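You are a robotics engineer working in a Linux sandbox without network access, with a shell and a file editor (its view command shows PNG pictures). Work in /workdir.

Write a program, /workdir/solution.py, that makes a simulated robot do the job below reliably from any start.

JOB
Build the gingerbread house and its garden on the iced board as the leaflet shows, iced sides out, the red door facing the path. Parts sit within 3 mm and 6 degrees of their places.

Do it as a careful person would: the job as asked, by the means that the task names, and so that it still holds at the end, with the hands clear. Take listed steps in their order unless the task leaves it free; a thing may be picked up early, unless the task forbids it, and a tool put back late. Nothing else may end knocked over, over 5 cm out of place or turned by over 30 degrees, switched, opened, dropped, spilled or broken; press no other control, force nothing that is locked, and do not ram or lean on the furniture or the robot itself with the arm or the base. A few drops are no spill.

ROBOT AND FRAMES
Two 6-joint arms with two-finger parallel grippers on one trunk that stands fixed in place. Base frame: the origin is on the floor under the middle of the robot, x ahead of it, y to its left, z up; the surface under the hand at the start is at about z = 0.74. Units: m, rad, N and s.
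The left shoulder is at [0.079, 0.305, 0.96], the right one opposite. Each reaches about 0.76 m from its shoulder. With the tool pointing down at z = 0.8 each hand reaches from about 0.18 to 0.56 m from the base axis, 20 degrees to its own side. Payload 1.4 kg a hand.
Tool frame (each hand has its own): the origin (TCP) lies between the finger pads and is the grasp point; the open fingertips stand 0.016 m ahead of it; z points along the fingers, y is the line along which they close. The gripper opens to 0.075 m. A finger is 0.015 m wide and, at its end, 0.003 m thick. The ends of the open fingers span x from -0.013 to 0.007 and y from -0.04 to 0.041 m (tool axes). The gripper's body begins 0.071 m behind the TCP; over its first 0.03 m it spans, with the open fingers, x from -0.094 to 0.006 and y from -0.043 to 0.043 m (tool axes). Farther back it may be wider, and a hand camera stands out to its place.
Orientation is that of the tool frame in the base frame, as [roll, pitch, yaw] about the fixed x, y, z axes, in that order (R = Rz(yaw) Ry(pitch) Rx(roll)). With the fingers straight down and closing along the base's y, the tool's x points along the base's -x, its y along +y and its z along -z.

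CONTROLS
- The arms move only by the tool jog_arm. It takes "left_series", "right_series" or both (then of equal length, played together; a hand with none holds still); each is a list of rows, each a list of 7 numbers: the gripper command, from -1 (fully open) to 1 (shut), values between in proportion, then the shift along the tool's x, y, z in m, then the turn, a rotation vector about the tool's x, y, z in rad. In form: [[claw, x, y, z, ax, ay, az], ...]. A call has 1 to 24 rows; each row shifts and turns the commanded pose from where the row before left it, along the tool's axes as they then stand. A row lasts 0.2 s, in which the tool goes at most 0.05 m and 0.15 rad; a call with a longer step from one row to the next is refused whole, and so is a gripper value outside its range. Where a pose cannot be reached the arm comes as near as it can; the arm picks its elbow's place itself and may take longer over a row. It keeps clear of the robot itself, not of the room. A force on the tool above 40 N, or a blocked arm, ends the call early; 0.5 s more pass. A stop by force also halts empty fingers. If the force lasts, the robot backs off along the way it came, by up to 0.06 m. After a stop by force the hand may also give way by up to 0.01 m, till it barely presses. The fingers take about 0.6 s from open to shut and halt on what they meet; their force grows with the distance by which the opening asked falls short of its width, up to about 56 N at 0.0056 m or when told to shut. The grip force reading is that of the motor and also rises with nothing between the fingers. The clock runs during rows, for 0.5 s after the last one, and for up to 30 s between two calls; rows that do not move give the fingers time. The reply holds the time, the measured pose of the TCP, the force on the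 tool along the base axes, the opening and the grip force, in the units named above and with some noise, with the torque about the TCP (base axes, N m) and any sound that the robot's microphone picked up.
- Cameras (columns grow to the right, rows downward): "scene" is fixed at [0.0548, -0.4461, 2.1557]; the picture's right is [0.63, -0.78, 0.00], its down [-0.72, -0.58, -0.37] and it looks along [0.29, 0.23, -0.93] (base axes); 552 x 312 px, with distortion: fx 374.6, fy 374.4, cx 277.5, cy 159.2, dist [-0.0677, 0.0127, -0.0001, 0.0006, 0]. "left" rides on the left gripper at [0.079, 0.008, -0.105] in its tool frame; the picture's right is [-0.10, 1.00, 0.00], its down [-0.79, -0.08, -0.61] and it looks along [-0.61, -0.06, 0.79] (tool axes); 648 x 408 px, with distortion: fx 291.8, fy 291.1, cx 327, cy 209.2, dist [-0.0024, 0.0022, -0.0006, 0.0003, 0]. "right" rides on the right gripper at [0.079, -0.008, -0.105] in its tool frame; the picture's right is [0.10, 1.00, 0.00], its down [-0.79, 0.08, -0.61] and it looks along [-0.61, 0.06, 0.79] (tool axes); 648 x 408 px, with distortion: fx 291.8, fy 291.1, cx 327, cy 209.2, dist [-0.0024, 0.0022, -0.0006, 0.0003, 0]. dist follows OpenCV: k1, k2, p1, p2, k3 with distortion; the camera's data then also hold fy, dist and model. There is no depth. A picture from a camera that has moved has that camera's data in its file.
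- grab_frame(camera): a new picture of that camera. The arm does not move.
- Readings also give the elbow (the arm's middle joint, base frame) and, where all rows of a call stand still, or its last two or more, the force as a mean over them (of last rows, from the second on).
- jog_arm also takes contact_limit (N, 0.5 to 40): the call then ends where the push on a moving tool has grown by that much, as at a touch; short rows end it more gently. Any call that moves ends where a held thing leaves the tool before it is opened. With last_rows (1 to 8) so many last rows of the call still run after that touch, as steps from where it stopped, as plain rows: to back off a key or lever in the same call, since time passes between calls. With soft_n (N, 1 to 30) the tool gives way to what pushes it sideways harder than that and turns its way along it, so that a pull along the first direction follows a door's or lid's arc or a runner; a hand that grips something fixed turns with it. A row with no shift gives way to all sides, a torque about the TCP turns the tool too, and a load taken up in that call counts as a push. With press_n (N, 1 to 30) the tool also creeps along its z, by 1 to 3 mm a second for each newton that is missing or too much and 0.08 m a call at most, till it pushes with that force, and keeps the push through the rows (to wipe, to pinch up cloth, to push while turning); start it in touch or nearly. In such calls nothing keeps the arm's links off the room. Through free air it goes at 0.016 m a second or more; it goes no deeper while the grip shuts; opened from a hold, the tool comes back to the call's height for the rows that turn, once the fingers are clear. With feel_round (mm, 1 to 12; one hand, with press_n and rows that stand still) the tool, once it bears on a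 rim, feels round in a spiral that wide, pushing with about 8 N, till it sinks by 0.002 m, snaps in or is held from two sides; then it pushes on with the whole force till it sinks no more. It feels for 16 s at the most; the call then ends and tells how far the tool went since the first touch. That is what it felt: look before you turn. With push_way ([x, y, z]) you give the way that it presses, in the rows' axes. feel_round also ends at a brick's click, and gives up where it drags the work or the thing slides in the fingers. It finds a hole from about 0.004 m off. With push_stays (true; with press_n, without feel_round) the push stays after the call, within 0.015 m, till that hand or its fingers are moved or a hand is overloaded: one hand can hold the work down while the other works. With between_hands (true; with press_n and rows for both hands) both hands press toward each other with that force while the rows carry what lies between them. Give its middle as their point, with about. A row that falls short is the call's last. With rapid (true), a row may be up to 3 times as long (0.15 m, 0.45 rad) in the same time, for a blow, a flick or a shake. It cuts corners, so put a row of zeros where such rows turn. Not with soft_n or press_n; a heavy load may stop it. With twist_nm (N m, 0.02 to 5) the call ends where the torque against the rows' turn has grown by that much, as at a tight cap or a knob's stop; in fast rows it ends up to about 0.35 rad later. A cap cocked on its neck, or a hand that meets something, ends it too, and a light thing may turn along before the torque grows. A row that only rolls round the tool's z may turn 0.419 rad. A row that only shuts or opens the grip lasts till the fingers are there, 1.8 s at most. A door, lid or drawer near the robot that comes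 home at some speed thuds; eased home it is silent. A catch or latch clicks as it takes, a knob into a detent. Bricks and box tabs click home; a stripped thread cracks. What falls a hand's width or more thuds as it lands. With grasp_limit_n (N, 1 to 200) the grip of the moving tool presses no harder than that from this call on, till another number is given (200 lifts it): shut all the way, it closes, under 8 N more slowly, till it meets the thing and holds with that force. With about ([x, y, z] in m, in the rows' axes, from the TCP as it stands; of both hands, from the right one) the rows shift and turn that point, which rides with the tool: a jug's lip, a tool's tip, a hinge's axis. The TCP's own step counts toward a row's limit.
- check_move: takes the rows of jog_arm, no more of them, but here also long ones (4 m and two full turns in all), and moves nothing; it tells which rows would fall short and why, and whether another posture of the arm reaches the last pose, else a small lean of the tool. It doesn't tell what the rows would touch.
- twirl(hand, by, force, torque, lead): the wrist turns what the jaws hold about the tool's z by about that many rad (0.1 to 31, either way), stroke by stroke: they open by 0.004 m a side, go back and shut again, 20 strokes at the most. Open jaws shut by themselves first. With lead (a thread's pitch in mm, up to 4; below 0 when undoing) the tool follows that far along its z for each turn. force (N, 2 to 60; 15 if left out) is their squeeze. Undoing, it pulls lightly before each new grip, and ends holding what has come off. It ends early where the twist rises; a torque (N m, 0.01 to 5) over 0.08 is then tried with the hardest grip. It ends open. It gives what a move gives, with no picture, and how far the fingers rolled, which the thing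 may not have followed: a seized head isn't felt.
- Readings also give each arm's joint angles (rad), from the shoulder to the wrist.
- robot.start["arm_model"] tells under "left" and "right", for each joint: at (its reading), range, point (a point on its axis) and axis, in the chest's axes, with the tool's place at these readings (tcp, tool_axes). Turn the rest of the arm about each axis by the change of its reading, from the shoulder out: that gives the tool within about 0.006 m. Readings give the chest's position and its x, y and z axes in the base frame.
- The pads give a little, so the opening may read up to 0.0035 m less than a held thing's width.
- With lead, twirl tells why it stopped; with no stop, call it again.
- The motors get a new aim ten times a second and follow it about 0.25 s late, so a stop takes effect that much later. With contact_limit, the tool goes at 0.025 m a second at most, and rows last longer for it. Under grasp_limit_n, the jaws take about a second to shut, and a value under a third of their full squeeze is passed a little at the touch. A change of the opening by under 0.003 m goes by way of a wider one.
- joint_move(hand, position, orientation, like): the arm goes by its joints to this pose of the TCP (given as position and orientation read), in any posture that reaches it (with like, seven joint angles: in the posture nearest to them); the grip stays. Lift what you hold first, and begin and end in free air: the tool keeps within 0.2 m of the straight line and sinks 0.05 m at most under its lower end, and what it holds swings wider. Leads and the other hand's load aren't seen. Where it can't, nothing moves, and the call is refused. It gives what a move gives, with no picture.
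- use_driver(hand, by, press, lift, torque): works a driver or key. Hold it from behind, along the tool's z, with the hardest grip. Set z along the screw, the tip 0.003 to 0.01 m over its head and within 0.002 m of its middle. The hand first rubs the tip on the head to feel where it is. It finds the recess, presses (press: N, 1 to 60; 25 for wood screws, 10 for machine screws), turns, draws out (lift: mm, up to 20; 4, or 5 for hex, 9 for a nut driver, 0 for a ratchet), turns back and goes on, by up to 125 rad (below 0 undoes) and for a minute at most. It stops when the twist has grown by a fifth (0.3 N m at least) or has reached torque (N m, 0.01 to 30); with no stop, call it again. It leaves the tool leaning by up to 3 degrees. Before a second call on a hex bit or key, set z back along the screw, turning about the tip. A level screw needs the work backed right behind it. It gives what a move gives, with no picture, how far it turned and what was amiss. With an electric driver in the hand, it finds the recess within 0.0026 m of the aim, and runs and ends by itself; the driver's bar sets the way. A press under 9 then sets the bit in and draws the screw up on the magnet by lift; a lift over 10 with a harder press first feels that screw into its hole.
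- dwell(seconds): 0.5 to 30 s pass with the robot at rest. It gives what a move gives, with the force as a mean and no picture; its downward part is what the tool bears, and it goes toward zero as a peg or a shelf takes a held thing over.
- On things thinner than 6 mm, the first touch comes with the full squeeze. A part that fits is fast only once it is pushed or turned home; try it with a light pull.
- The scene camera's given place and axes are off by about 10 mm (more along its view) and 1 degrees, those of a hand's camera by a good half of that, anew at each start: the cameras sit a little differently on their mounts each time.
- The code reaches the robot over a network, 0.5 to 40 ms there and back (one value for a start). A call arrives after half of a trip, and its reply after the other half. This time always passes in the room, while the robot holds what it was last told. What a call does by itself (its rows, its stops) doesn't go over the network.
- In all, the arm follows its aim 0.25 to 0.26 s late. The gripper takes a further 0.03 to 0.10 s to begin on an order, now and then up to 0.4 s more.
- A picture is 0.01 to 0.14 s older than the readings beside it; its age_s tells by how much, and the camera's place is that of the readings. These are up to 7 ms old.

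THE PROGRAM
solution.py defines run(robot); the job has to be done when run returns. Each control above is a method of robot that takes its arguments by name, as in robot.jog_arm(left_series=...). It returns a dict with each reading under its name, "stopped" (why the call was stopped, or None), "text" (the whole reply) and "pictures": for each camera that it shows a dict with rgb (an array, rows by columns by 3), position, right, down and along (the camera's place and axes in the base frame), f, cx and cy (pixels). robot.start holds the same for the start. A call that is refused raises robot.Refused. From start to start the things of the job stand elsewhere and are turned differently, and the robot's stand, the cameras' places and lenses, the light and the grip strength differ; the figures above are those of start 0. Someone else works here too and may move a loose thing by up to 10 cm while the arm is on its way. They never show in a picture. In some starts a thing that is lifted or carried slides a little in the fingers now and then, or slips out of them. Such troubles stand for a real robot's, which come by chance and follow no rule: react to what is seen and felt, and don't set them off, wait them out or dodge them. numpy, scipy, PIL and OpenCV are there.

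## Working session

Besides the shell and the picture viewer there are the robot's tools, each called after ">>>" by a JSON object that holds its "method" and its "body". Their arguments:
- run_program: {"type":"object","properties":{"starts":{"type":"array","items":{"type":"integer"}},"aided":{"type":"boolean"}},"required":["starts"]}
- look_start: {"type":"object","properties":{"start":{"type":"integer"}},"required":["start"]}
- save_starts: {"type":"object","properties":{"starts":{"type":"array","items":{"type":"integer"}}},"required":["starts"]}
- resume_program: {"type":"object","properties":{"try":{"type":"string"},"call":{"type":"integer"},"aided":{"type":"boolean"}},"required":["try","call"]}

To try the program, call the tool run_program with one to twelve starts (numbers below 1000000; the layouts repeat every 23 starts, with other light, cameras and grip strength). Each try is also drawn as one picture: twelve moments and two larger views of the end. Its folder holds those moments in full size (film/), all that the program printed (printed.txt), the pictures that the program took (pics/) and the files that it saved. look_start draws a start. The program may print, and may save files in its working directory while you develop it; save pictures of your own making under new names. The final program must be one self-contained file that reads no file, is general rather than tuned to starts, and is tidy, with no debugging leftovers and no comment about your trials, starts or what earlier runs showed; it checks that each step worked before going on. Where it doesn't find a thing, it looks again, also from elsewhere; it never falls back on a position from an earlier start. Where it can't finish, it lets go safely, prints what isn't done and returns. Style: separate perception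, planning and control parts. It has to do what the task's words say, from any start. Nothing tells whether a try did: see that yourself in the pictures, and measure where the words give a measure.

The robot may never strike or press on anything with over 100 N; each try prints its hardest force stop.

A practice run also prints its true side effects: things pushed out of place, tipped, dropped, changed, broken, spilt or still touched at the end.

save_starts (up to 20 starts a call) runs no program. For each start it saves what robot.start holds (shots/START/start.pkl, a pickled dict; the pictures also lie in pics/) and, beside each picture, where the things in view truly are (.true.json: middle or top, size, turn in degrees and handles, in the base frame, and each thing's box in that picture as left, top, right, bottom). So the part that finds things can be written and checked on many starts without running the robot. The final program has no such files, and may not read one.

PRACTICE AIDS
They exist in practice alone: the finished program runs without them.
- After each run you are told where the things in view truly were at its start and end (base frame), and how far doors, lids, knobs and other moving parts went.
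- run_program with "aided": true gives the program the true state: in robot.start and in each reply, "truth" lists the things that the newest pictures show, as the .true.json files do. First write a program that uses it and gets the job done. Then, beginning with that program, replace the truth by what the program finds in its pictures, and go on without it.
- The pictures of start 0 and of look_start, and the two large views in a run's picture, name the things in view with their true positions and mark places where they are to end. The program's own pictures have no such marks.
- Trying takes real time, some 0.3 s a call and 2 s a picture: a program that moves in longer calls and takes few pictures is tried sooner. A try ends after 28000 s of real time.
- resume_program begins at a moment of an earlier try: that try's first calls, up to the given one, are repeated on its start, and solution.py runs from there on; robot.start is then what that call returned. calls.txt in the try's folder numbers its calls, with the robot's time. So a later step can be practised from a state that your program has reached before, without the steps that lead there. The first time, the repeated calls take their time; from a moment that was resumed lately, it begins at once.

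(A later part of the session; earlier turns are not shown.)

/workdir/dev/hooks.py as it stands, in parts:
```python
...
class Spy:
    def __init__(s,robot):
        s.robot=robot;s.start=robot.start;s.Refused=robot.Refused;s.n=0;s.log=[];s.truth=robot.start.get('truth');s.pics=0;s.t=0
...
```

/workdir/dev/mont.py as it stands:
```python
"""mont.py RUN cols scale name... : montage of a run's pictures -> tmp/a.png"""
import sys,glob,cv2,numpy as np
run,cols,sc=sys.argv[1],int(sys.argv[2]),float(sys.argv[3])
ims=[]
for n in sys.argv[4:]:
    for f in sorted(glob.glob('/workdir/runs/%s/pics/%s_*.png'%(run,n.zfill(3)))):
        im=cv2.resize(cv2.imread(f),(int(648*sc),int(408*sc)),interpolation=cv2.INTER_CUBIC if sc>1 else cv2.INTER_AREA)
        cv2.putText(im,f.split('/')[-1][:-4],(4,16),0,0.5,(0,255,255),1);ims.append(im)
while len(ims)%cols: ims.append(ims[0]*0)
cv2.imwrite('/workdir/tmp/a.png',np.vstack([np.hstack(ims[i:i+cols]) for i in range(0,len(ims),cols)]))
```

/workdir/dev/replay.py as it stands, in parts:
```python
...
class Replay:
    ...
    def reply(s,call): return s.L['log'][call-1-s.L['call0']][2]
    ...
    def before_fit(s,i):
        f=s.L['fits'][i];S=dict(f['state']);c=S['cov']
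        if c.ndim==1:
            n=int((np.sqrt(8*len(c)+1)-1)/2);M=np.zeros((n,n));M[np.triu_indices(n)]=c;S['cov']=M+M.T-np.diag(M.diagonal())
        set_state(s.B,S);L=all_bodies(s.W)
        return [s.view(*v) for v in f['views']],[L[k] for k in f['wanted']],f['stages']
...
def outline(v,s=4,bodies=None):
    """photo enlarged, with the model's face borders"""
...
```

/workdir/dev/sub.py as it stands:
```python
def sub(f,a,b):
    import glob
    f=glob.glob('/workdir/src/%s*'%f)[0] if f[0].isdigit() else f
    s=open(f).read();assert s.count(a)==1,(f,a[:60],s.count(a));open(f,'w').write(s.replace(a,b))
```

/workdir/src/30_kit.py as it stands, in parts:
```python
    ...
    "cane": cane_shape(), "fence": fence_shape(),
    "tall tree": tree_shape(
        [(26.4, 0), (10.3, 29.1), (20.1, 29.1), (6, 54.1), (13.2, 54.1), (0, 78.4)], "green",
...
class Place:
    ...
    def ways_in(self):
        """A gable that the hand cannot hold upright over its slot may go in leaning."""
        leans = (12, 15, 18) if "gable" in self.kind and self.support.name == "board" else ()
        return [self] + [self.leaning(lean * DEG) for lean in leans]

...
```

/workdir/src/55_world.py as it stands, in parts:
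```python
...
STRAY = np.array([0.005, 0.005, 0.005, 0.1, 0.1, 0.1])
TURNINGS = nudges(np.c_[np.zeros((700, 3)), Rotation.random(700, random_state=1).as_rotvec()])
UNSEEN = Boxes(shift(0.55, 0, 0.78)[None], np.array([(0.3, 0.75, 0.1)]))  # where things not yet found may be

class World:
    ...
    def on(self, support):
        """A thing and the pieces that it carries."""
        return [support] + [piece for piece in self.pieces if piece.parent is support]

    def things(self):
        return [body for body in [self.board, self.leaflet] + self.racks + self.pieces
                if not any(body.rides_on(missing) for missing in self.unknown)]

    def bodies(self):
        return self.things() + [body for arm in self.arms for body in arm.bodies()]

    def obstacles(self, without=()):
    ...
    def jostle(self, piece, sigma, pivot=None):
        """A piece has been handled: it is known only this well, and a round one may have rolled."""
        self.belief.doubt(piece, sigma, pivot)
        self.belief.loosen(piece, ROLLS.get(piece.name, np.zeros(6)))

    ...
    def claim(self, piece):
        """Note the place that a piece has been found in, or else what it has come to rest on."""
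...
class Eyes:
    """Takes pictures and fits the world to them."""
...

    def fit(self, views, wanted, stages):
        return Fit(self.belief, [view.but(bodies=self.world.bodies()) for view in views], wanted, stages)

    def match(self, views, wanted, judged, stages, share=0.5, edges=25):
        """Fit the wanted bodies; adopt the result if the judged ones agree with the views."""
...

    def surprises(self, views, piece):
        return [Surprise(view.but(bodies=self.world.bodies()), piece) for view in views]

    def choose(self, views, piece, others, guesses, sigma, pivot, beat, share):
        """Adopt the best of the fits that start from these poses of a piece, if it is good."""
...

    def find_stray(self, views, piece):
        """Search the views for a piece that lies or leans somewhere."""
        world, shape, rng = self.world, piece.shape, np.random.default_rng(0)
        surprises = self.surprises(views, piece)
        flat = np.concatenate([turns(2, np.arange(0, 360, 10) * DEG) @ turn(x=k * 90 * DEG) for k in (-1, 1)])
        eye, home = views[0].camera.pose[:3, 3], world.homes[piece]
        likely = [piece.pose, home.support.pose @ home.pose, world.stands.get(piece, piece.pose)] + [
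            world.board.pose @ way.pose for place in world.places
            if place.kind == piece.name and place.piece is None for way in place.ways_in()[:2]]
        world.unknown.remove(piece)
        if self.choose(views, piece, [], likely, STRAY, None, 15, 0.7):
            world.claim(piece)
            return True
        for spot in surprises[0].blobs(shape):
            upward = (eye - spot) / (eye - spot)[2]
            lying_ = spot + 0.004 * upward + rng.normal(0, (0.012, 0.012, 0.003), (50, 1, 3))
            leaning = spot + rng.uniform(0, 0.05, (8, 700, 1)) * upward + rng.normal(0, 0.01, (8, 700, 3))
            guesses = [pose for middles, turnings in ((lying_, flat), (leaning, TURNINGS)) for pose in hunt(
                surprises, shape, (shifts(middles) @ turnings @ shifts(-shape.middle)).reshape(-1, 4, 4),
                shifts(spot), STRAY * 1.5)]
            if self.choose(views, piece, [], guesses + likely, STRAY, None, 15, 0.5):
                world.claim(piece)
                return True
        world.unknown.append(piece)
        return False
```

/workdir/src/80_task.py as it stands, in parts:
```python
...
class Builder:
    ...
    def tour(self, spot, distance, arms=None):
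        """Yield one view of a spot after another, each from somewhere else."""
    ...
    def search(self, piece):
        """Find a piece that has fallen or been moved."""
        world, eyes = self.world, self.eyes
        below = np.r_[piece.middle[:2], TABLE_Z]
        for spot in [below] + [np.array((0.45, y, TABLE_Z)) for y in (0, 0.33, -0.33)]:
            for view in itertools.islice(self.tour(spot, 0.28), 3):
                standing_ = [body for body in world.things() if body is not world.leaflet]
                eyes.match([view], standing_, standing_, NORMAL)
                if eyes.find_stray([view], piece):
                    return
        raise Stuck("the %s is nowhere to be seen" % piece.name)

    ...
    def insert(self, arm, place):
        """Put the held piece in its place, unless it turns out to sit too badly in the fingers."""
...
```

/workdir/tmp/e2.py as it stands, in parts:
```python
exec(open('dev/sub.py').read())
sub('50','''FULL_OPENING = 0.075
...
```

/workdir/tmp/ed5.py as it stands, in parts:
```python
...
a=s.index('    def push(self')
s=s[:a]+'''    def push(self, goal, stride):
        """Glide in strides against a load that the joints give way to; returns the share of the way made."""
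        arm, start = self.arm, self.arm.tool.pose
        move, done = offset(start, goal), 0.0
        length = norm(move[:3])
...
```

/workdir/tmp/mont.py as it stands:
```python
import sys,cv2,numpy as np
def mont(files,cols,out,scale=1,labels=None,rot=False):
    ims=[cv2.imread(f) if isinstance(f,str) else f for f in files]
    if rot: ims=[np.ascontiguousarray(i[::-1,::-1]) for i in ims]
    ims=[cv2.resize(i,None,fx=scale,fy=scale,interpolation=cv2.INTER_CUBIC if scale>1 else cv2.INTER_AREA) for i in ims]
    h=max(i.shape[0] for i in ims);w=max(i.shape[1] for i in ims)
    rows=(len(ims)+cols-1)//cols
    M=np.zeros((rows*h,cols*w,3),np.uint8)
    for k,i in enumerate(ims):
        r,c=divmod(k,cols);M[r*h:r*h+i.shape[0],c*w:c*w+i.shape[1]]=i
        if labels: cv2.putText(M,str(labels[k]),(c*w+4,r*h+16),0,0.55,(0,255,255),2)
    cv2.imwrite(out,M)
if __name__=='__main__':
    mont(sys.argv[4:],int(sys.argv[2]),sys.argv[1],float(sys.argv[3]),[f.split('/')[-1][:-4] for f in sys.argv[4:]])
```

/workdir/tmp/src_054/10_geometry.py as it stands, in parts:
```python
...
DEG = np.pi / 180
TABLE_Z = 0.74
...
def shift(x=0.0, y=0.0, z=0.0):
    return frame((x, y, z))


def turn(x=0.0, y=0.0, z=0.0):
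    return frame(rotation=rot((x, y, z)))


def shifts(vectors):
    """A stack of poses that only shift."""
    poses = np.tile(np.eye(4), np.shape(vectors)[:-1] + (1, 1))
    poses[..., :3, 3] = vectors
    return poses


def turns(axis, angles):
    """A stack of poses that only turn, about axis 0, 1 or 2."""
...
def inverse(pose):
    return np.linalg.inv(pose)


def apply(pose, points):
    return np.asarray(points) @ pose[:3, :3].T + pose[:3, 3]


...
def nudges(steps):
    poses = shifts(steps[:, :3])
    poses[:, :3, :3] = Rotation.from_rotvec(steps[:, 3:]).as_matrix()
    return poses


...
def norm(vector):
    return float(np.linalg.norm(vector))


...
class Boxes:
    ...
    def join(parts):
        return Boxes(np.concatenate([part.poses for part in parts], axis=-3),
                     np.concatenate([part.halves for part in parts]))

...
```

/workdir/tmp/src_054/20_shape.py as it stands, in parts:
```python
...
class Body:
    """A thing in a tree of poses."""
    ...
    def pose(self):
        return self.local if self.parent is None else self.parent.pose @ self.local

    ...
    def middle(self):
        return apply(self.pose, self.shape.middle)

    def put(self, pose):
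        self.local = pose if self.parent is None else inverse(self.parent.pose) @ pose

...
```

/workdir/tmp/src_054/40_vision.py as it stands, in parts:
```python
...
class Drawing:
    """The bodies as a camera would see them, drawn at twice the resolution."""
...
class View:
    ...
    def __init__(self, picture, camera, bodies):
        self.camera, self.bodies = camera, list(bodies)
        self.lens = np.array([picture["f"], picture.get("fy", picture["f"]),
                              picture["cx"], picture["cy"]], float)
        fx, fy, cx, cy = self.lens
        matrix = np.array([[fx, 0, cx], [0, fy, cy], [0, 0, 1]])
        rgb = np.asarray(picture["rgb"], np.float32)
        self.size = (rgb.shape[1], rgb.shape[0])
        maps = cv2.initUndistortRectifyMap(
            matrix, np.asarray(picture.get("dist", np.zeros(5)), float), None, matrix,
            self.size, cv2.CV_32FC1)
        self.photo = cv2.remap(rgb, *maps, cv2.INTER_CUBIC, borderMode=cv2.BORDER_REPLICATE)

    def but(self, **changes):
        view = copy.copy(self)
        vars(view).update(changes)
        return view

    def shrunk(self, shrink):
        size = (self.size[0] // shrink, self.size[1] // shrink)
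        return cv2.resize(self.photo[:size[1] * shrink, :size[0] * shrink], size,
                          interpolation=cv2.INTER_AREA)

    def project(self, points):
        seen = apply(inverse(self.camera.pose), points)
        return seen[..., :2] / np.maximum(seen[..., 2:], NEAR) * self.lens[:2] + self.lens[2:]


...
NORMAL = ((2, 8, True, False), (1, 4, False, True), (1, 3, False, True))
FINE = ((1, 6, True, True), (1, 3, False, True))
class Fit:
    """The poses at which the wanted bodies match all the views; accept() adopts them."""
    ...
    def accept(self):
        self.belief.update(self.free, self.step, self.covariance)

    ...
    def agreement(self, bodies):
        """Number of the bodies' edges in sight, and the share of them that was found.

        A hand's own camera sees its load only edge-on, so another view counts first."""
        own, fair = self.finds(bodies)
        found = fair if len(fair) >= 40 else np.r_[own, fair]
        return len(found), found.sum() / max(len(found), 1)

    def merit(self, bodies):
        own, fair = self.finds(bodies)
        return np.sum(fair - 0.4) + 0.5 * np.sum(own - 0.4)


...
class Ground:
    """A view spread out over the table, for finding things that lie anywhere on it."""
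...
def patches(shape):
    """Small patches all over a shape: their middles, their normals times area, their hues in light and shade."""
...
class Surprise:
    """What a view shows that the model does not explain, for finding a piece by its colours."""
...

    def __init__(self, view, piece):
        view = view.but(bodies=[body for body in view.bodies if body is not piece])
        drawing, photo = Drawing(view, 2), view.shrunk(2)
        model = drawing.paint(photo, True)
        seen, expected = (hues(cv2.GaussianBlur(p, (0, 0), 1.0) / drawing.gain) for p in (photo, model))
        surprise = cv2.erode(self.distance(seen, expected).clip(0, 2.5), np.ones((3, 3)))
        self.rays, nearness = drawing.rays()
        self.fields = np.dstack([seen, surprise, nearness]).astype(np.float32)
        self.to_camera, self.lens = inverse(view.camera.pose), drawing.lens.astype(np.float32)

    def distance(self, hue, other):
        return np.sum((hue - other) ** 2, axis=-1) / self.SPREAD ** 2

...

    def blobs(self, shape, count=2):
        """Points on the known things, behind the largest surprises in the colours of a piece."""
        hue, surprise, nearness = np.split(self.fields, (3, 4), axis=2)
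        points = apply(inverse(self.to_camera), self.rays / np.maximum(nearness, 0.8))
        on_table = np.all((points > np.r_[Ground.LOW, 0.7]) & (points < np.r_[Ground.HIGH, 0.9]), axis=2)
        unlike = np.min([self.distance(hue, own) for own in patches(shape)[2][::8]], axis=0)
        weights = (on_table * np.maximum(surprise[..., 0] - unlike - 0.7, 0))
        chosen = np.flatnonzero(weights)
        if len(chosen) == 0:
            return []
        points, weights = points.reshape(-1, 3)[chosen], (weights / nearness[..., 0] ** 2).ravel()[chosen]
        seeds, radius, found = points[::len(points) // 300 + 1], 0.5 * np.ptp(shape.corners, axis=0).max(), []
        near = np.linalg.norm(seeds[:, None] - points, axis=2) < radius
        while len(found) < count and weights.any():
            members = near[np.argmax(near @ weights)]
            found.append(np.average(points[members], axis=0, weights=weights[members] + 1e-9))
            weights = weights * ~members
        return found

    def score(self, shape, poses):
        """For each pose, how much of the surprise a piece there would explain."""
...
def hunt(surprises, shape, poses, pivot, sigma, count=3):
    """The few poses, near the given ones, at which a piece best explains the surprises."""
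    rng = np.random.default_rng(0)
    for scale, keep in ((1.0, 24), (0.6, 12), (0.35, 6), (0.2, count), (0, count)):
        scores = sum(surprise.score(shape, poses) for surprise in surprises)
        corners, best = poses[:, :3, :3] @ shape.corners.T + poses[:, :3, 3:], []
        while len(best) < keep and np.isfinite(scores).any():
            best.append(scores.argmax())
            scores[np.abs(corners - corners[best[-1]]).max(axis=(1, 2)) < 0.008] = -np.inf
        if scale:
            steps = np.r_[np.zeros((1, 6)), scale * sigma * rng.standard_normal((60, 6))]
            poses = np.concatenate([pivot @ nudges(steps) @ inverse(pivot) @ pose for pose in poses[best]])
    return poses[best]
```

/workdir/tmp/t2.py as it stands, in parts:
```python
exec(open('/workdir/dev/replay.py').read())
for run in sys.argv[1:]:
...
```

```bash
cd /workdir && cat dev/calls.py dev/truth.py dev/pic.py | head -50; grep -l "has slipped" runs/0[0-5]*/notes.txt runs/05[0-5]*/printed.txt 2>/dev/null | grep -v 056 | tr '\n' ' '; python3 dev/calls.py 056_start2 222 235; python3 dev/calls.py 056_start10 330 340;  python3 dev/calls.py 056_start11 130 139
```

```text
"""calls.py RUN c0 c1 : per call, commanded and measured shift of the tool (mm), force, opening"""
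import sys,pickle,zlib,glob,numpy as np
from scipy.spatial.transform import Rotation as Ro
L=pickle.loads(zlib.decompress(open(sorted(glob.glob('/workdir/runs/%s*'%sys.argv[1]))[0]+'/log.pkl','rb').read()))
c0,c1=int(sys.argv[2]),int(sys.argv[3]);prev=L['start'];cmd={};I=lambda v:' '.join('%d'%round(x) for x in v)
for h in('left','right'): cmd[h]=(np.array(prev[h+'_position']),Ro.from_euler('xyz',prev[h+'_orientation']))
for i,(n,kw,k) in enumerate(L['log']):
    c=i+1+L['call0']
    if n=='joint_move':
        cmd[kw['hand']]=(np.array(kw['position']),Ro.from_euler('xyz',kw['orientation']))
        if c0<=c<=c1: print(c,'SYNC',I(np.array(kw['position'])*1e3),'->',I(np.array(k[kw['hand']+'_position'])*1e3))
        prev=k;continue
    if n!='jog_arm':
        if c0<=c<=c1: print(c,'pic',kw['camera'][0],end='; ')
        continue
    h='left' if 'left_series' in kw else 'right';p,R=cmd[h]
    for r in kw[h+'_series']: p=p+R.apply(r[1:4]);R=R*Ro.from_rotvec(r[4:])
    m=np.array(k[h+'_position']);cmd[h]=(m,Ro.from_euler('xyz',k[h+'_orientation'])) if k['stopped'] else (p,R)
    if c0<=c<=c1: print(c,h[0],'n%d'%len(kw[h+'_series']),'at',I(m*1e3),'by',I((m-prev[h+'_position'])*1e3),'lag',I((p-m)*1e3),'F',I(k[h+'_force']),'w%.1f/%.1f'%(k[h+'_grip_width']*1e3,k[h+'_finger_force']))
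    prev=k
"""truth.py RUN name c0 c1 : truth of a thing over calls"""
import sys,pickle,zlib,glob,numpy as np
L=pickle.loads(zlib.decompress(open(sorted(glob.glob('/workdir/runs/%s*'%sys.argv[1]))[0]+'/log.pkl','rb').read()))
for c in range(int(sys.argv[3]),int(sys.argv[4])+1):
    n,kw,k=L['log'][c-1-L['call0']]
    T=[(np.round(np.array(t['centre'])*1e3,1).tolist(),t.get('yaw'),t.get('tilt')) for t in (k.get('truth') or []) if sys.argv[2] in t['name']]
    g=' '.join('%s %s w%.1f f%.1f'%(a[0],np.round(np.array(k[a+'_position'])*1e3).astype(int),k[a+'_grip_width']*1e3,k[a+'_finger_force']) for a in ('left','right') if a+'_position' in k and (a+'_series' in kw))
    print(c,n[:4],kw.get('camera',''),g,T,(k.get('stopped') or '')[:60])
"""pic.py RUN cols scale call[:cam][:x0,y0,x1,y1] ... -> tmp/a.png ; calls are hook call numbers"""
import os
if os.path.exists("/workdir/tmp/a.png"): os.remove("/workdir/tmp/a.png")
import sys,glob,json,cv2,numpy as np,re
sys.path.insert(0,'/workdir/tmp')
from mont import mont
import pickle,zlib
def pics_of(run):
    d=sorted(glob.glob('/workdir/runs/%s*'%run))[0]
    L=pickle.loads(zlib.decompress(open(d+'/log.pkl','rb').read()))
    fs=[f for f in sorted(glob.glob(d+'/pics/*.png'),key=lambda f:int(f.split('/')[-1].split('_')[0])) if not f.split('/')[-1].startswith('000_')]
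    calls=[(i+1+L['call0'],kw['camera']) for i,(n,kw,k) in enumerate(L['log']) if n=='grab_frame']
    fs=fs[len(fs)-len(calls):] if calls else []
    P={c:f for (c,cam),f in zip(calls,fs)}
    for (c,cam),f in zip(calls,fs): assert cam in f,(c,cam,f)
    return d,L,P
if __name__=='__main__':
    d,L,P=pics_of(sys.argv[1]);ims=[];lab=[]
    for a in sys.argv[4:]:
        p=a.split(':');f=P[int(p[0])];I=cv2.imread(f)
        if 'scene' not in f: I=np.ascontiguousarray(I[::-1,::-1])
        if len(p)>1: x0,y0,x1,y1=map(int,p[1].split(','));I=I[y0:y1,x0:x1]
runs/041_start26/notes.txt runs/041_start30/notes.txt runs/041_start45/notes.txt runs/047_start34/notes.txt runs/047_start45/notes.txt runs/048_start35/notes.txt runs/048_start49/notes.txt runs/055_start108/notes.txt runs/054_start108/printed.txt runs/054_start111/printed.txt runs/055_start108/printed.txt 222 pic l; 223 l n6 at 433 65 825 by 40 -12 -84 lag -1 0 -4 F 0 0 0 w18.1/0.0
224 pic l; 225 l n3 at 438 63 825 by 5 -2 0 lag -3 2 -6 F 0 0 0 w18.1/0.0
226 l n3 at 437 63 823 by -1 0 -2 lag -5 3 -6 F 0 1 1 w18.1/0.1
227 l n6 at 456 56 787 by 20 -7 -36 lag 3 -1 -1 F -2 1 1 w18.1/0.2
228 pic l; 229 l n3 at 458 55 784 by 2 -1 -3 lag -3 2 -6 F 0 0 1 w18.1/0.1
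230 l n3 at 456 54 783 by -2 -1 -1 lag -3 -1 -2 F -1 1 0 w18.1/0.0
231 l n2 at 456 54 784 by 0 0 0 lag 0 -1 1 F 0 0 0 w0.3/43.7
232 SYNC 456 55 784 -> 456 55 784
233 SYNC 275 -367 1129 -> 275 -367 1129
234 l n2 at 456 54 784 by 0 -1 0 lag 0 -1 1 F 1 0 0 w0.3/43.9
235 l n2 at 456 54 784 by 0 0 0 lag 0 -1 1 F 0 0 -1 w18.0/0.0
330 pic r; 331 r n7 at 464 -154 821 by -2 3 -91 lag -1 1 -6 F 0 0 0 w17.9/0.1
332 pic r; 333 r n6 at 472 -173 784 by 8 -19 -37 lag -1 -5 -7 F 0 0 2 w17.9/0.0
334 pic r; 335 r n3 at 476 -173 783 by 4 -1 -1 lag 2 -3 -4 F 0 1 0 w17.9/0.0
336 r n3 at 475 -174 782 by -1 -1 -1 lag 0 0 4 F 2 2 0 w17.9/0.0
337 r n3 at 475 -174 782 by 0 0 0 lag 0 0 5 F 2 1 0 w17.9/0.1
338 r n3 at 474 -174 782 by -2 0 0 lag -1 0 5 F 2 0 0 w17.9/0.1
339 r n2 at 474 -174 782 by 0 0 0 lag 0 0 1 F -1 0 0 w5.0/11.5
340 r n2 at 474 -174 782 by 0 0 0 lag 1 0 1 F -1 0 0 w17.8/0.1
130 pic r; 131 r n3 at 402 -119 807 by -4 -2 -5 lag 0 0 5 F 1 0 -1 w49.6/0.1
132 pic r; 133 r n3 at 400 -119 808 by -1 0 1 lag -1 1 4 F 1 0 -1 w49.6/0.1
134 r n6 at 411 -120 767 by 10 -1 -41 lag 3 0 -2 F -1 0 2 w49.6/0.1
135 pic r; 136 r n3 at 410 -117 765 by -1 3 -2 lag -5 0 -7 F 0 0 1 w49.6/0.0
137 r n3 at 408 -118 764 by -1 -1 -1 lag -1 -2 -4 F -1 0 0 w49.6/0.1
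138 r n2 at 413 -115 775 by 5 4 11 lag -4 -4 -10 F -1 0 0 w25.5/0.0
139 SYNC 278 365 1124 -> 278 365 1124
```

```bash
cd /workdir && cat > tmp/t3.py <<'EOF'
import pickle,zlib,re,numpy as np
for r in '041_start26 041_start30 041_start45 047_start34 047_start45 048_start35 048_start49 055_start108'.split():
    T=open('runs/%s/notes.txt'%r).read().split('\n')
    for i,l in enumerate(T):
        if 'has slipped' in l:
            print('---',r);print('\n'.join(x[:170] for x in T[max(i-4,0):i+3]))
EOF
python3 tmp/t3.py; ls runs | grep -c "^0\(4[1-9]\|5[0-5]\)"
```

```text
--- 041_start26
   479 pinch left 10.8 -> 9.2 mm 54.2 N
 > insert 0.8 
  !! call 482 STOPPED stopped in row 5 (left hand): the held thing left the tool; the commanded pose is now the measured one
  !! call 482 heard: thud
Trying again: a piece has slipped out of the fingers.
 > search stick
Trying again: no way to bring the ridge to its place.
--- 041_start30
 > hand_over 6.2 l(w67 0,93 z+0-9-5 y+10+0+0 c1.9)
   64 pinch left 67.0 -> 67.1 mm 4.6 N
 > insert 0.1 
  !! call 69 STOPPED stopped in row 15 (left hand): the held thing left the tool; the commanded pose is now the measured one
Trying again: a piece has slipped out of the fingers.
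 > search window gable
Trying again: no way to bring the back gable to its place.
--- 041_start45
== call 283 t=450 real=441 right roof
 > take 4.6 r(w11 -12,10 z-5+0-9 y+0-10+0 c1.8)
   298 pinch right 10.8 -> 9.7 mm 55.2 N
  !! call 299 STOPPED stopped in row 5 (right hand): the held thing left the tool; the commanded pose is now the measured one
Trying again: a piece has slipped out of the fingers.
 > search stick
 > take 3.7 r(w11 21,11 z-3+0-10 y+0-10+0 c2.6)
--- 047_start34
   TRACK FAILED    fit48 N 81l 82r: window gable 96/0.04, panel rack 568/0.67, door gable 114/0.96, roof 397/0.94, roof 720/0.86, wall 297/0.95, wall 680/0.94 | right han
 > insert 0.2 
   TRACK FAILED    fit52 N 85l 86r: window gable 129/0.02, panel rack 596/0.65, door gable 36/0.78, roof 162/0.94, roof 715/0.81, wall 138/0.96, wall 493/0.85 | right han
 > take 6.6 l(w7 58,38 z-7+0-7 y+0+10+0 c2.4) r(w67 0,94 z+0+7-7 y+10+0+0 c0.0)
Trying a piece has slipped out of the fingers
Traceback (most recent call last):
  File "solution.py", line 2797, in _run
--- 047_start45
 > insert 0.1 
   TRACK FAILED    fit50 N 75l 76r: window gable 99/0.06, panel rack 502/0.57, door gable 55/0.76, roof 24/0.83, roof 316/0.83, wall 20/1.00, wall 315/0.90 | right hand 1
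 > take 5.6 l(w7 -53,23 z+7+0-7 y+0-10+0 c1.1) r(w67 0,94 z+0-7-7 y-10+0+0 c0.0)
  !! call 80 left hand out of reach, approached as far as the arm can: row 17 (row 17: joint 4 at its end (1 is at the shoulder); short by 0.014 m and 0.122 rad)
Trying a piece has slipped out of the fingers
Traceback (most recent call last):
  File "solution.py", line 2797, in _run
--- 048_start35
== call 783 t=1149 real=1263 right cane
 > take 0.7 l(w8 8,59 z-9+0-5 y+0-10+0 c0.3)
 > insert 0.3 
  !! call 800 STOPPED stopped in row 8 (left hand): the held thing left the tool; the commanded pose is now the measured one
Trying again: a piece has slipped out of the fingers.
 > 800 search cane 
Trying again: the cane is nowhere to be seen.
--- 048_start49
Trying again: the stick cannot be made out in the fingers.
 > hand_over 105.1 l(w11 27,0 z-10+0+0 y+0-3+10 c100.8)
  !! call 385 STOPPED stopped in row 9 (right hand): the held thing left the tool; the commanded pose is now the measured one
  !! call 385 heard: thud
Trying again: a piece has slipped out of the fingers.
 > 385 search stick 
Trying again: no way to bring the ridge to its place.
--- 055_start108
 > take VIA 7.3 r(w8 -0,32 z+0+0-10 y+0+10+0 c1.8)
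 > insert VIA 4.7 
  !! call 411 STOPPED stopped in row 24 (right hand): the held thing left the tool; the commanded pose is now the measured one
  !! call 411 heard: thud
Trying again: a piece has slipped out of the fingers.
 > 413 search cane 
Trying again: no way to bring the left cane to its place.
94
```

```bash
cd /workdir && grep -n "search" runs/056_start{1,3,7}/notes.txt | head -20; python3 - <<'EOF'
import pickle,zlib
for s,c0 in ((1,399),(3,29),(7,66)):
    L=pickle.loads(zlib.decompress(open('/workdir/runs/056_start%d/log.pkl'%s,'rb').read()))
    print(s,[(i+1,kw['camera'][0]) for i,(n,kw,k) in enumerate(L['log']) if n=='grab_frame' and i>c0][:12])
EOF
```

```text
runs/056_start1/notes.txt:53: > 399 search small tree 
runs/056_start1/notes.txt:55: > 429 search small tree 
runs/056_start1/notes.txt:57: > 457 search small tree 
runs/056_start1/notes.txt:59: > 483 search small tree 
runs/056_start3/notes.txt:10: > 29 search cane 
runs/056_start3/notes.txt:12: > 57 search cane 
runs/056_start3/notes.txt:14: > 83 search cane 
runs/056_start3/notes.txt:16: > 109 search cane 
runs/056_start3/notes.txt:18: > 135 search cane 
runs/056_start3/notes.txt:20: > 161 search cane 
runs/056_start3/notes.txt:22: > 187 search cane 
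runs/056_start7/notes.txt:20: > 66 search small tree 
runs/056_start7/notes.txt:22: > 94 search small tree 
runs/056_start7/notes.txt:24: > 119 search small tree 
runs/056_start7/notes.txt:30: > 147 search small tree 
runs/056_start7/notes.txt:37: > 175 search small tree 
runs/056_start7/notes.txt:44: > 203 search small tree 
runs/056_start7/notes.txt:51: > 232 search small tree 
1 [(403, 'r'), (405, 'r'), (408, 'r'), (410, 'l'), (412, 'l'), (415, 'l'), (417, 'l'), (419, 'l'), (422, 'l'), (424, 'r'), (426, 'r'), (429, 'r')]
3 [(33, 'r'), (35, 'r'), (38, 'r'), (40, 'l'), (42, 'l'), (44, 'l'), (46, 'l'), (48, 'l'), (50, 'l'), (52, 'r'), (54, 'r'), (57, 'r')]
7 [(70, 'r'), (72, 'r'), (74, 'r'), (77, 'l'), (79, 'l'), (81, 'l'), (83, 'l'), (85, 'l'), (87, 'l'), (89, 'r'), (91, 'r'), (94, 'r')]
```

```bash
cd /workdir && python3 dev/pic.py 056_start1 3 0.7 403 405 408 && cp tmp/a.png tmp/a1.png && python3 dev/pic.py 056_start3 3 0.7 33 35 38 && cp tmp/a.png tmp/a2.png && python3 dev/pic.py 056_start7 3 0.7 70 72 74 && python3 -c "
import cv2,numpy as np
cv2.imwrite('tmp/a.png',np.vstack([cv2.imread('tmp/'+f) for f in ('a1.png','a2.png','a.png')]))"
```

```text
(no output)
```

View /workdir/tmp/a.png

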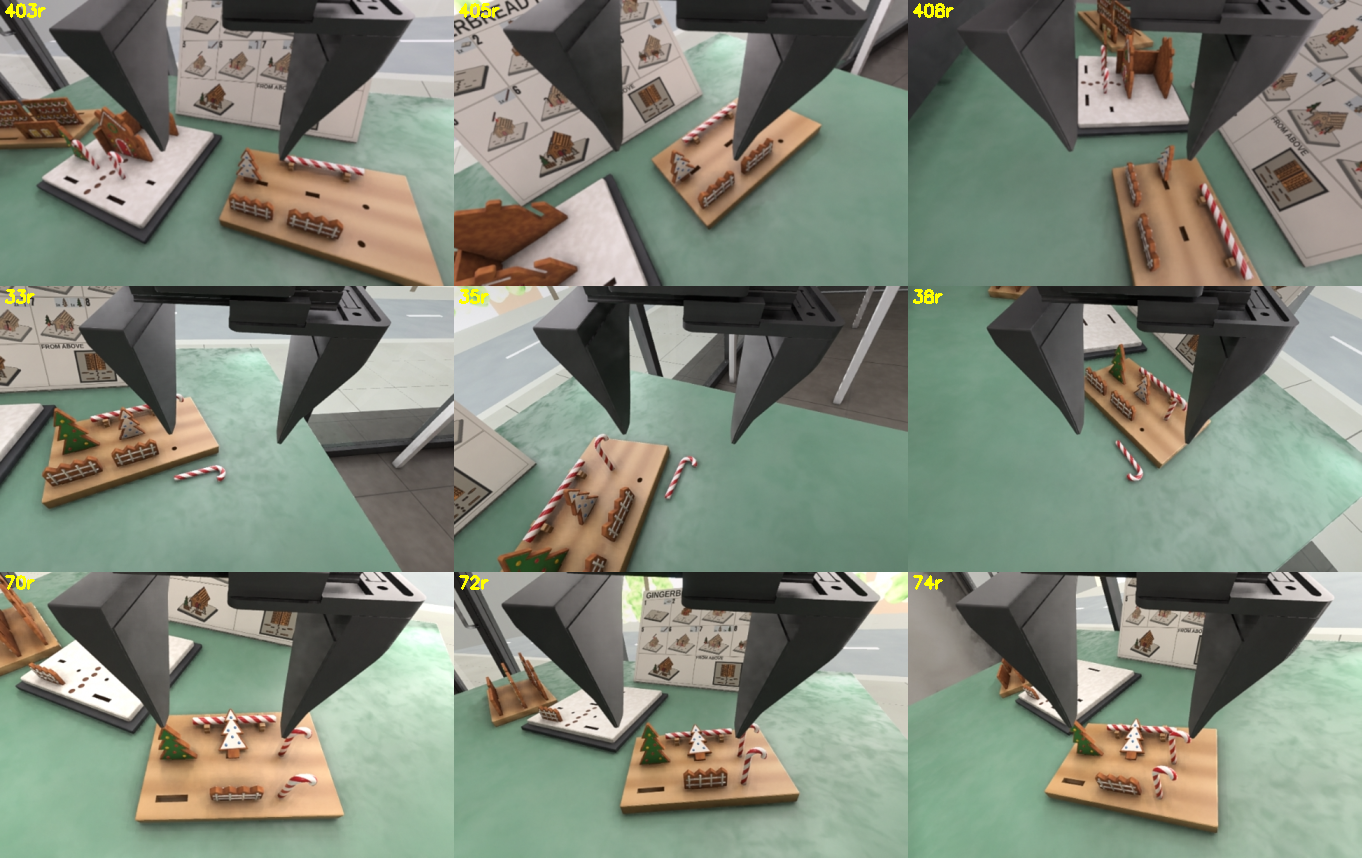

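```bash
cd /workdir && cat > tmp/t4.py <<'EOF'
exec(open('/workdir/dev/replay.py').read())
def truth(R,call,word):
    for c in range(call,call+40):
        if c-1>=len(R.L['log']): break
        T=[t for t in R.reply(c).get('truth') or [] if word in t['name']]
        if T: return T
def setup(R,call):
    i=next(k for k,f in enumerate(R.L['fits']) if f['views'][0][0]==call)
    V,wanted,st=R.before_fit(i);R.B.eyes.match(V,wanted,wanted,st)
    return V,next(p for p in R.W.unknown if p in R.W.pieces)
if __name__=='__main__':
  ims=[]
  for run,call,word in (('056_start3',33,'cane'),('056_start1',403,'small'),('056_start7',70,'small')):
    R=Replay(run);V,piece=setup(R,call);print(truth(R,call,word)[0])
    S=R.B.eyes.surprises(V,piece)[0];print(S.blobs(piece.shape))
    I=np.clip(S.fields[...,3]*100,0,255).astype(np.uint8)[::-1,::-1];ims.append(cv2.cvtColor(np.ascontiguousarray(I),cv2.COLOR_GRAY2BGR))
    hue,surprise=S.fields[...,:3],S.fields[...,3]
    unlike = np.min([S.distance(hue, own) for own in patches(piece.shape)[2][::8]], axis=0)
    I=np.clip((surprise-unlike-.7)*140,0,255).astype(np.uint8)[::-1,::-1];ims.append(cv2.cvtColor(np.ascontiguousarray(I),cv2.COLOR_GRAY2BGR))
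  cv2.imwrite('tmp/a.png',np.vstack([np.hstack(ims[0::2]),np.hstack(ims[1::2])]))
EOF
python3 tmp/t4.py
```

```text
{'name': 'candy cane', 'centre': [0.486, -0.411, 0.744], 'size': [0.03, 0.008, 0.077], 'yaw': -169.0, 'tilt': 90, 'foot_top_z': [0.74, 0.748]}
[array([ 0.371, -0.684,  0.74 ]), array([ 0.422, -0.745,  0.74 ])]
{'name': 'small gingerbread tree', 'centre': [0.525, -0.286, 0.792], 'size': [0.042, 0.007, 0.069], 'yaw': -88.0, 'tilt': 0, 'foot_top_z': [0.758, 0.827]}
[array([ 0.717, -0.138,  0.792]), array([0.601, 0.751, 0.74 ])]
{'name': 'small gingerbread tree', 'centre': [0.476, -0.236, 0.772], 'size': [0.042, 0.007, 0.069], 'yaw': -65.0, 'tilt': 67, 'foot_top_z': [0.755, 0.789]}
[array([ 0.868, -0.219,  0.74 ]), array([0.886, 0.019, 0.74 ])]
```

View /workdir/tmp/a.png

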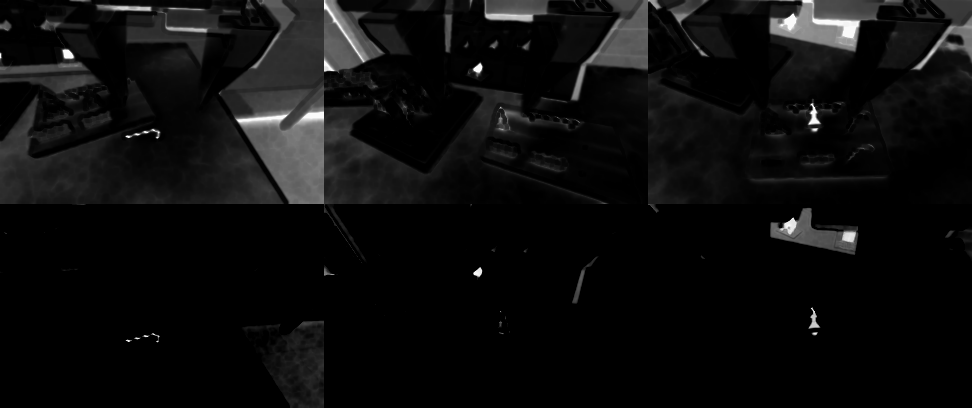

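```bash
cd /workdir && cat > tmp/e3.py <<'EOF'
exec(open('dev/sub.py').read())
sub('40','''        self.camera, self.bodies = camera, list(bodies)
''','''        self.camera, self.bodies, self.limbs = camera, list(bodies), None
''')
sub('40','''    def blobs(self, shape, count=2):
        """Points on the known things, behind the largest surprises in the colours of a piece."""
        hue, surprise, nearness = np.split(self.fields, (3, 4), axis=2)
        points = apply(inverse(self.to_camera), self.rays / np.maximum(nearness, 0.8))
        on_table = np.all((points > np.r_[Ground.LOW, 0.7]) & (points < np.r_[Ground.HIGH, 0.9]), axis=2)
        unlike = np.min([self.distance(hue, own) for own in patches(shape)[2][::8]], axis=0)
        weights = (on_table * np.maximum(surprise[..., 0] - unlike - 0.7, 0))
        chosen = np.flatnonzero(weights)
        if len(chosen) == 0:
            return []
        points, weights = points.reshape(-1, 3)[chosen], (weights / nearness[..., 0] ** 2).ravel()[chosen]
''','''    def blobs(self, shape, spot, count=2):
        """Points on the known things, behind the largest surprises near a spot in the colours of a piece."""
        hue, surprise, nearness = np.split(self.fields, (3, 4), axis=2)
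        points = apply(inverse(self.to_camera), self.rays / np.maximum(nearness, 0.8))
        likely = np.exp(-np.sum(((points - spot) / (0.13, 0.13, 0.09)) ** 2, axis=2))
        unlike = np.min([self.distance(hue, own) for own in patches(shape)[2][::8]], axis=0)
        weights = likely * (likely > 0.02) * np.maximum(surprise[..., 0] - unlike - 0.3, 0) ** 2
        chosen = np.flatnonzero(weights)
        if len(chosen) == 0:
            return []
        points, weights = points.reshape(-1, 3)[chosen], weights.ravel()[chosen]
''')
sub('55','''    def bodies(self):
        return self.things() + [body for arm in self.arms for body in arm.bodies()]
''','''    def limbs(self):
        return [body for arm in self.arms for body in arm.bodies()]

    def bodies(self):
        return self.things() + self.limbs()
''')
sub('55','''    def fit(self, views, wanted, stages):
        return Fit(self.belief, [view.but(bodies=self.world.bodies()) for view in views], wanted, stages)
''','''    def kept(self, view):
        """The view in a form that stays good when the arms move on."""
        return view.but(camera=Body("", parent=Body(""), local=view.camera.pose),
                        limbs=[Body(body.name, body.shape, local=body.pose) for body in self.world.limbs()])

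    def renewed(self, views):
        return [view.but(bodies=self.world.things() + (view.limbs or self.world.limbs())) for view in views]

    def fit(self, views, wanted, stages):
        return Fit(self.belief, self.renewed(views), wanted, stages)
''')
sub('55','[Surprise(view.but(bodies=self.world.bodies()), piece) for view in views]','[Surprise(view, piece) for view in self.renewed(views)]')
s=open('src/55_world.py').read();s=s[:s.index('    def find_stray')]+'''    def find_stray(self, views, piece, spot):
        """Search the views for a piece that lies, leans or stands somewhere near a spot."""
        world, shape, rng = self.world, piece.shape, np.random.default_rng(0)
        surprises, home = self.surprises(views, piece), world.homes[piece]
        rolls = np.arange(0, 360, 30) if piece.name == "stick" else np.array([-90, 90])
        flat, upright = ((YAWS[:, None] @ turns(0, angles * DEG)).reshape(-1, 4, 4)
                         for angles in (rolls, np.array([-60, -30, 0, 30, 60])))
        guesses = [piece.pose, home.support.pose @ home.pose, world.stands.get(piece, piece.pose)] + [
            world.board.pose @ way.pose for place in world.places
            if place.kind == piece.name and place.piece is None for way in place.ways_in()[:2]]
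        sights = [(blob, view.camera.pose[:3, 3] - blob) for view, surprise in zip(views[:2], surprises)
                  for blob in surprise.blobs(shape, spot)]
        for turnings, highest in ((flat, 0.008), (upright, 0.045), (TURNINGS, 0.045)) if sights else ():
            size = (3000 // len(turnings), len(turnings))
            middles = np.concatenate([blob + rng.uniform(0, highest, size + (1,)) * back / back[2]
                                      + rng.normal(0, (0.01, 0.01, 0.002), size + (3,)) for blob, back in sights])
            poses = (shifts(middles) @ turnings @ shifts(-shape.middle)).reshape(-1, 4, 4)
            guesses += list(hunt(surprises, shape, poses, None, STRAY * 1.5, 4))
        world.unknown.remove(piece)
        if self.choose(views, piece, [], guesses, STRAY, None, 25, 0.6):
            world.claim(piece)
            return True
        world.unknown.append(piece)
        return False
'''
open('src/55_world.py','w').write(s)
sub('55','UNSEEN =','YAWS = turns(2, np.arange(0, 360, 10) * DEG)\nUNSEEN =')
sub('40','''            poses = np.concatenate([pivot @ nudges(steps) @ inverse(pivot) @ pose for pose in poses[best]])
''','''            pivots = poses[best] @ shifts(shape.middle) if pivot is None else [pivot] * len(best)
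            poses = np.concatenate([hub @ nudges(steps) @ inverse(hub) @ pose for hub, pose in zip(pivots, poses[best])])
''')
sub('80','''        for spot in [below] + [np.array((0.45, y, TABLE_Z)) for y in (0, 0.33, -0.33)]:
            for view in itertools.islice(self.tour(spot, 0.28), 3):
                standing_ = [body for body in world.things() if body is not world.leaflet]
                eyes.match([view], standing_, standing_, NORMAL)
                if eyes.find_stray([view], piece):
                    return
''','''        for spot in [below] + sorted(TABLE_SPOTS, key=lambda spot: norm(spot - below))[:5]:
            earlier = []
            for view in itertools.islice(self.tour(spot, 0.26), 4 if spot is below else 2):
                standing_ = [body for body in world.things() if body is not world.leaflet]
                eyes.match([view], standing_, standing_, NORMAL)
                if earlier and eyes.find_stray([view] + earlier[:2], piece, spot):
                    return
                earlier.insert(0, eyes.kept(view))
''')
sub('80','HOOK =','TABLE_SPOTS = [np.array((x, y, TABLE_Z)) for x in (0.32, 0.55) for y in (-0.48, -0.24, 0, 0.24, 0.48)]\nHOOK =')
EOF
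python3 tmp/e3.py; cat > tmp/t5.py <<'EOF'
exec(open('/workdir/dev/replay.py').read())
import re
WORD={'cane':'cane','small tree':'small','tall tree':'tall','wall':'wall','roof':'roof','window gable':'window','door gable':'door','fence':'fence','stick':'stick'}
def truth(R,call,word,near):
    for c in range(call,call+40):
        if c-1>=len(R.L['log']): break
        T=[t for t in R.reply(c).get('truth') or [] if word in t['name'] and 'rack' not in t['name']]
        if T: return min(T,key=lambda t:norm(np.array(t['centre'])-near))
def case(run,calls):
    R=Replay(run);E=R.B.eyes;earlier=[]
    for call in calls:
        i=next(k for k,f in enumerate(R.L['fits']) if f['views'][0][0]==call)
        V,wanted,st=R.before_fit(i);E.match(V,wanted,wanted,st);piece=next(p for p in R.W.unknown if p in R.W.pieces)
        if not earlier: spot=np.r_[piece.middle[:2],TABLE_Z]
        t=time.time();ok=earlier and E.find_stray(V+earlier[:2],piece,spot)
        if ok:
            F=E.fit(V+earlier,[piece],FINE);T=truth(R,call,WORD[piece.name],piece.middle)
            print(run,call,piece.name,'FOUND err',np.round((piece.middle-T['centre'])*1e3),'tilt %.0f/%s'%(np.arccos(abs(piece.pose[2,2]))/DEG,T.get('tilt')),'%d/%.2f'%F.agreement([piece]),piece.parent and piece.parent.name,'%.0fs'%(time.time()-t),flush=True);return R,piece
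        if earlier: print(run,call,piece.name,'no %.0fs'%(time.time()-t),flush=True)
        earlier.insert(0,E.kept(V[0]))
    return R,None
CASES=[('056_start3',(33,35,38)),('056_start1',(403,405,408)),('056_start7',(70,72,74))]
if __name__=='__main__':
    for c in CASES: case(*c)
EOF
OMP_NUM_THREADS=1 python3 tmp/t5.py
```

```text
056_start3 35 cane no 6s
056_start3 38 cane no 8s
056_start1 405 small tree no 6s
056_start1 408 small tree no 9s
056_start7 72 small tree FOUND err [ 2. -2.  1.] tilt 70/67 221/0.97 garden rack 6s
```

```bash
cd /workdir && cat > tmp/t6.py <<'EOF'
__name__='x';exec(open('/workdir/tmp/t5.py').read())
np.set_printoptions(precision=3,suppress=True)
_C=Eyes.choose;ims=[]
def ch(s,views,piece,others,guesses,*a):
    home=piece.local;cov=s.belief.covariance.copy();S=s.surprises(views,piece)
    print('blobs',[x.blobs(piece.shape,np.r_[piece.middle[:2],TABLE_Z]) for x in S])
    for g in guesses[-12:]:
        piece.put(g);s.world.jostle(piece,STRAY);F=s.fit(views,[piece],NORMAL)
        print(np.round(piece.middle*1e3),'z',g[:3,2].round(1),'y',g[:3,1].round(1),'sc',[round(float(x.score(piece.shape,g[None])[0])*1e6) for x in S],'%d/%.2f %.0f'%(*F.agreement([piece]),F.merit([piece])))
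    piece.local=home;s.belief.covariance=cov
    return False
Eyes.choose=ch
case('056_start3',(33,35));case('056_start1',(403,405))
EOF
OMP_NUM_THREADS=1 python3 tmp/t6.py
```

```text
blobs [[array([ 0.496, -0.415,  0.74 ]), array([ 0.526, -0.653,  0.74 ])], [array([ 0.497, -0.414,  0.74 ]), array([ 0.433, -0.65 ,  0.74 ])]]
[ 424. -656.  730.] z [ 0.6 -0.8  0. ] y [ 0.1  0.  -1. ] sc [0, 15] 102/0.01 -40
[ 503. -660.  731.] z [-0.6  0.8 -0.1] y [ 0.2  0.  -1. ] sc [0, 20] 69/0.00 -28
[ 499. -669.  730.] z [ 0.2 -1.   0.1] y [0.  0.1 1. ] sc [0, 12] 77/0.00 -31
[ 498. -671.  726.] z [ 0.  -1.   0.2] y [0.1 0.2 1. ] sc [0, 12] 78/0.00 -31
[ 514. -657.  722.] z [-0.9  0.2  0.3] y [-0.3  0.1 -1. ] sc [0, 2] 77/0.00 -31
[ 518. -653.  720.] z [-0.9  0.3  0.3] y [-0.3  0.1 -1. ] sc [0, 0] 75/0.00 -30
[ 513. -649.  718.] z [-0.8  0.4  0.4] y [-0.4  0.1 -0.9] sc [0, 0] 63/0.02 -24
[ 514. -648.  713.] z [-0.9  0.4  0.3] y [-0.3  0.  -1. ] sc [0, 0] 65/0.00 -26
[ 497. -664.  750.] z [ 0.4 -0.6 -0.7] y [-0.9 -0.1 -0.3] sc [-3, 84] 31/0.00 -12
[ 494. -659.  748.] z [ 0.4 -0.5 -0.7] y [-0.9 -0.2 -0.4] sc [0, 69] 29/0.10 -9
[ 496. -654.  748.] z [ 0.4 -0.6 -0.7] y [-0.9 -0.2 -0.3] sc [-3, 56] 39/0.08 -13
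[ 515. -667.  736.] z [ 0.3 -0.7 -0.6] y [-0.9 -0.2 -0.2] sc [12, 42] 46/0.04 -16
056_start3 35 cane no 5s
blobs [[array([ 0.545, -0.295,  0.757]), array([ 0.735, -0.339,  0.778])], [array([ 0.545, -0.284,  0.757]), array([ 0.716, -0.141,  0.789])]]
[ 728. -137.  797.] z [1.  0.  0.1] y [-0.1  0.   1. ] sc [1262, 1076] 73/0.44 3
[ 731. -136.  798.] z [1.  0.1 0.2] y [-0.3  0.2  0.9] sc [1312, 1050] 66/0.26 -9
[ 734. -135.  801.] z [0.9 0.  0.5] y [-0.4  0.3  0.8] sc [1270, 1083] 56/0.16 -13
[ 714. -141.  800.] z [ 1.   0.1 -0. ] y [0.  0.1 1. ] sc [1220, 875] 78/0.41 1
[ 720. -136.  787.] z [-0.2 -0.4  0.9] y [-1.   0.  -0.2] sc [1039, 878] 44/0.36 -2
[ 712. -142.  798.] z [-0.4 -0.4  0.8] y [-0.8 -0.2 -0.5] sc [1036, 730] 73/0.34 -4
[ 715. -139.  791.] z [-0.4 -0.4  0.8] y [-0.9 -0.1 -0.5] sc [962, 797] 61/0.31 -5
[ 715. -139.  797.] z [-0.7 -0.7  0.3] y [-0.1  0.4  0.9] sc [927, 719] 60/0.42 1
[ 717. -132.  788.] z [ 0.3  0.7 -0.6] y [-0.6  0.6  0.5] sc [1269, 988] 78/0.38 -1
[ 727. -144.  786.] z [ 0.7 -0.4 -0.6] y [-0.7 -0.6 -0.4] sc [1122, 1061] 65/0.40 -0
[ 718. -132.  785.] z [ 0.2  0.7 -0.7] y [-0.6  0.7  0.4] sc [1204, 900] 61/0.39 -0
[ 730. -146.  788.] z [ 0.8 -0.4 -0.4] y [-0.5 -0.8 -0.1] sc [1064, 1061] 54/0.44 2
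056_start1 405 small tree no 5s
```

```bash
cd /workdir && cat > tmp/e4.py <<'EOF'
exec(open('dev/sub.py').read())
sub('40','''    def __init__(self, view, piece):
        view = view.but(bodies=[body for body in view.bodies if body is not piece])
        drawing, photo = Drawing(view, 2), view.shrunk(2)''','''    def __init__(self, view, piece, shrink):
        view = view.but(bodies=[body for body in view.bodies if body is not piece])
        drawing, photo = Drawing(view, shrink), view.shrunk(shrink)''')
sub('55','''    def surprises(self, views, piece):
        return [Surprise(view, piece) for''','''    def surprises(self, views, piece, shrink=2):
        return [Surprise(view, piece, shrink) for''')
sub('55','surprises, home = self.surprises(views, piece), world','surprises, home = self.surprises(views, piece, 1), world')
sub('55','''        sights = [(blob, view.camera.pose[:3, 3] - blob) for view, surprise in zip(views[:2], surprises)
                  for blob in surprise.blobs(shape, spot)]
        for turnings, highest in ((flat, 0.008), (upright, 0.045), (TURNINGS, 0.045)) if sights else ():
            size = (3000 // len(turnings), len(turnings))
            middles = np.concatenate([blob + rng.uniform(0, highest, size + (1,)) * back / back[2]
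                                      + rng.normal(0, (0.01, 0.01, 0.002), size + (3,)) for blob, back in sights])
            poses = (shifts(middles) @ turnings @ shifts(-shape.middle)).reshape(-1, 4, 4)
            guesses += list(hunt(surprises, shape, poses, None, STRAY * 1.5, 4))
''','''        sights = []
        for view, surprise in zip(views, surprises):
            sights += [(blob, view.camera.pose[:3, 3] - blob) for blob in surprise.blobs(shape, spot)
                       if all(norm(blob - other) > 0.02 for other, _ in sights)]
        for (blob, back), (turnings, highest) in itertools.product(
                sights[:4], ((flat, 0.008), (upright, 0.045), (TURNINGS, 0.045))):
            size = (4000 // len(turnings), len(turnings))
            middles = (blob + rng.uniform(0, highest, size + (1,)) * back / back[2]
                       + rng.normal(0, (0.01, 0.01, 0.002), size + (3,)))
            poses = (shifts(middles) @ turnings @ shifts(-shape.middle)).reshape(-1, 4, 4)
            guesses += list(hunt(surprises, shape, poses, None, STRAY * 1.5))
''')
EOF
python3 tmp/e4.py; python3 - <<'EOF'
import pickle,zlib,re,glob
out=[]
for r in ['056_start%d'%s for s in (1,2,3,5,7,9,10,11)]+['055_start108','048_start35','048_start49']:
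    L=pickle.loads(zlib.decompress(open('/workdir/runs/%s/log.pkl'%r,'rb').read()))
    T=open('/workdir/runs/%s/notes.txt'%r).read()
    S=[(int(a),b) for a,b in re.findall(r' > (\d+) search (.*?) *\n',T)]
    nxt=[int(a) for a in re.findall(r'\n > (\d+) ',T)]+[int(a) for a in re.findall(r'FOUND call (\d+)',T)]
    for c,name in S:
        end=min([n for n in nxt if n>c]+[10**6])
        calls=[i+1 for i,(n,kw,k) in enumerate(L['log']) if n=='grab_frame' and c<i+1<=end][:3]
        print(r,name,calls) if len(calls)>1 and (r,name) not in out else 0
        if len(calls)>1: out.append((r,name))
EOF
OMP_NUM_THREADS=1 python3 tmp/t5.py
```

```text
056_start1 small tree [403, 405, 408]
056_start2 wall [239, 241, 244]
056_start3 cane [33, 35, 38]
056_start7 small tree [70, 72, 74]
055_start108 cane [416, 418, 420]
048_start35 cane [805, 807, 809]
048_start49 stick [389, 391, 393]
056_start3 35 cane FOUND err [ 5. -1. -7.] tilt 90/90 171/0.89 None 10s
056_start1 405 small tree no 10s
056_start1 408 small tree no 18s
056_start7 72 small tree FOUND err [-0. -3.  4.] tilt 72/67 230/0.98 garden rack 7s
```

```bash
cd /workdir && cat > tmp/t6.py <<'EOF'
__name__='x';exec(open('/workdir/tmp/t5.py').read())
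np.set_printoptions(precision=3,suppress=True)
_C=Eyes.choose;ims=[]
def ch(s,views,piece,others,guesses,*a):
    home=piece.local;cov=s.belief.covariance.copy();S=s.surprises(views,piece,1)
    true=shift(0.525,-0.286,0.792)@turn(z=-88*DEG)@shifts(-piece.shape.middle)
    for g in guesses+[true]:
        piece.put(g)
        if norm(piece.middle-(0.525,-0.286,0.792))>0.03: continue
        s.world.jostle(piece,STRAY);F=s.fit(views,[piece],NORMAL)
        print(np.round(piece.middle*1e3),'z',g[:3,2].round(1),'y',g[:3,1].round(1),'sc',[round(float(x.score(piece.shape,g[None])[0])*1e6) for x in S],'%d/%.2f %.0f'%(*F.agreement([piece]),F.merit([piece])))
    F.accept();print(piece.middle)
    ims=[]
    for v in s.renewed(views):
        u=v.project(piece.middle);I=outline(v,4)[::-1,::-1];x,y=(u*4).astype(int);ims.append(np.ascontiguousarray(I[y-160:y+160,x-160:x+160][::-1,::-1]))
    cv2.imwrite('tmp/a.png',np.hstack(ims))
    piece.local=home;s.belief.covariance=cov
    return False
Eyes.choose=ch
case('056_start1',(403,405))
EOF
OMP_NUM_THREADS=1 python3 tmp/t6.py
```

```text
[ 525. -286.  792.] z [0. 0. 1.] y [1. 0. 0.] sc [-594, -886] 213/0.97 121
[ 0.526 -0.289  0.791]
056_start1 405 small tree no 5s
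```

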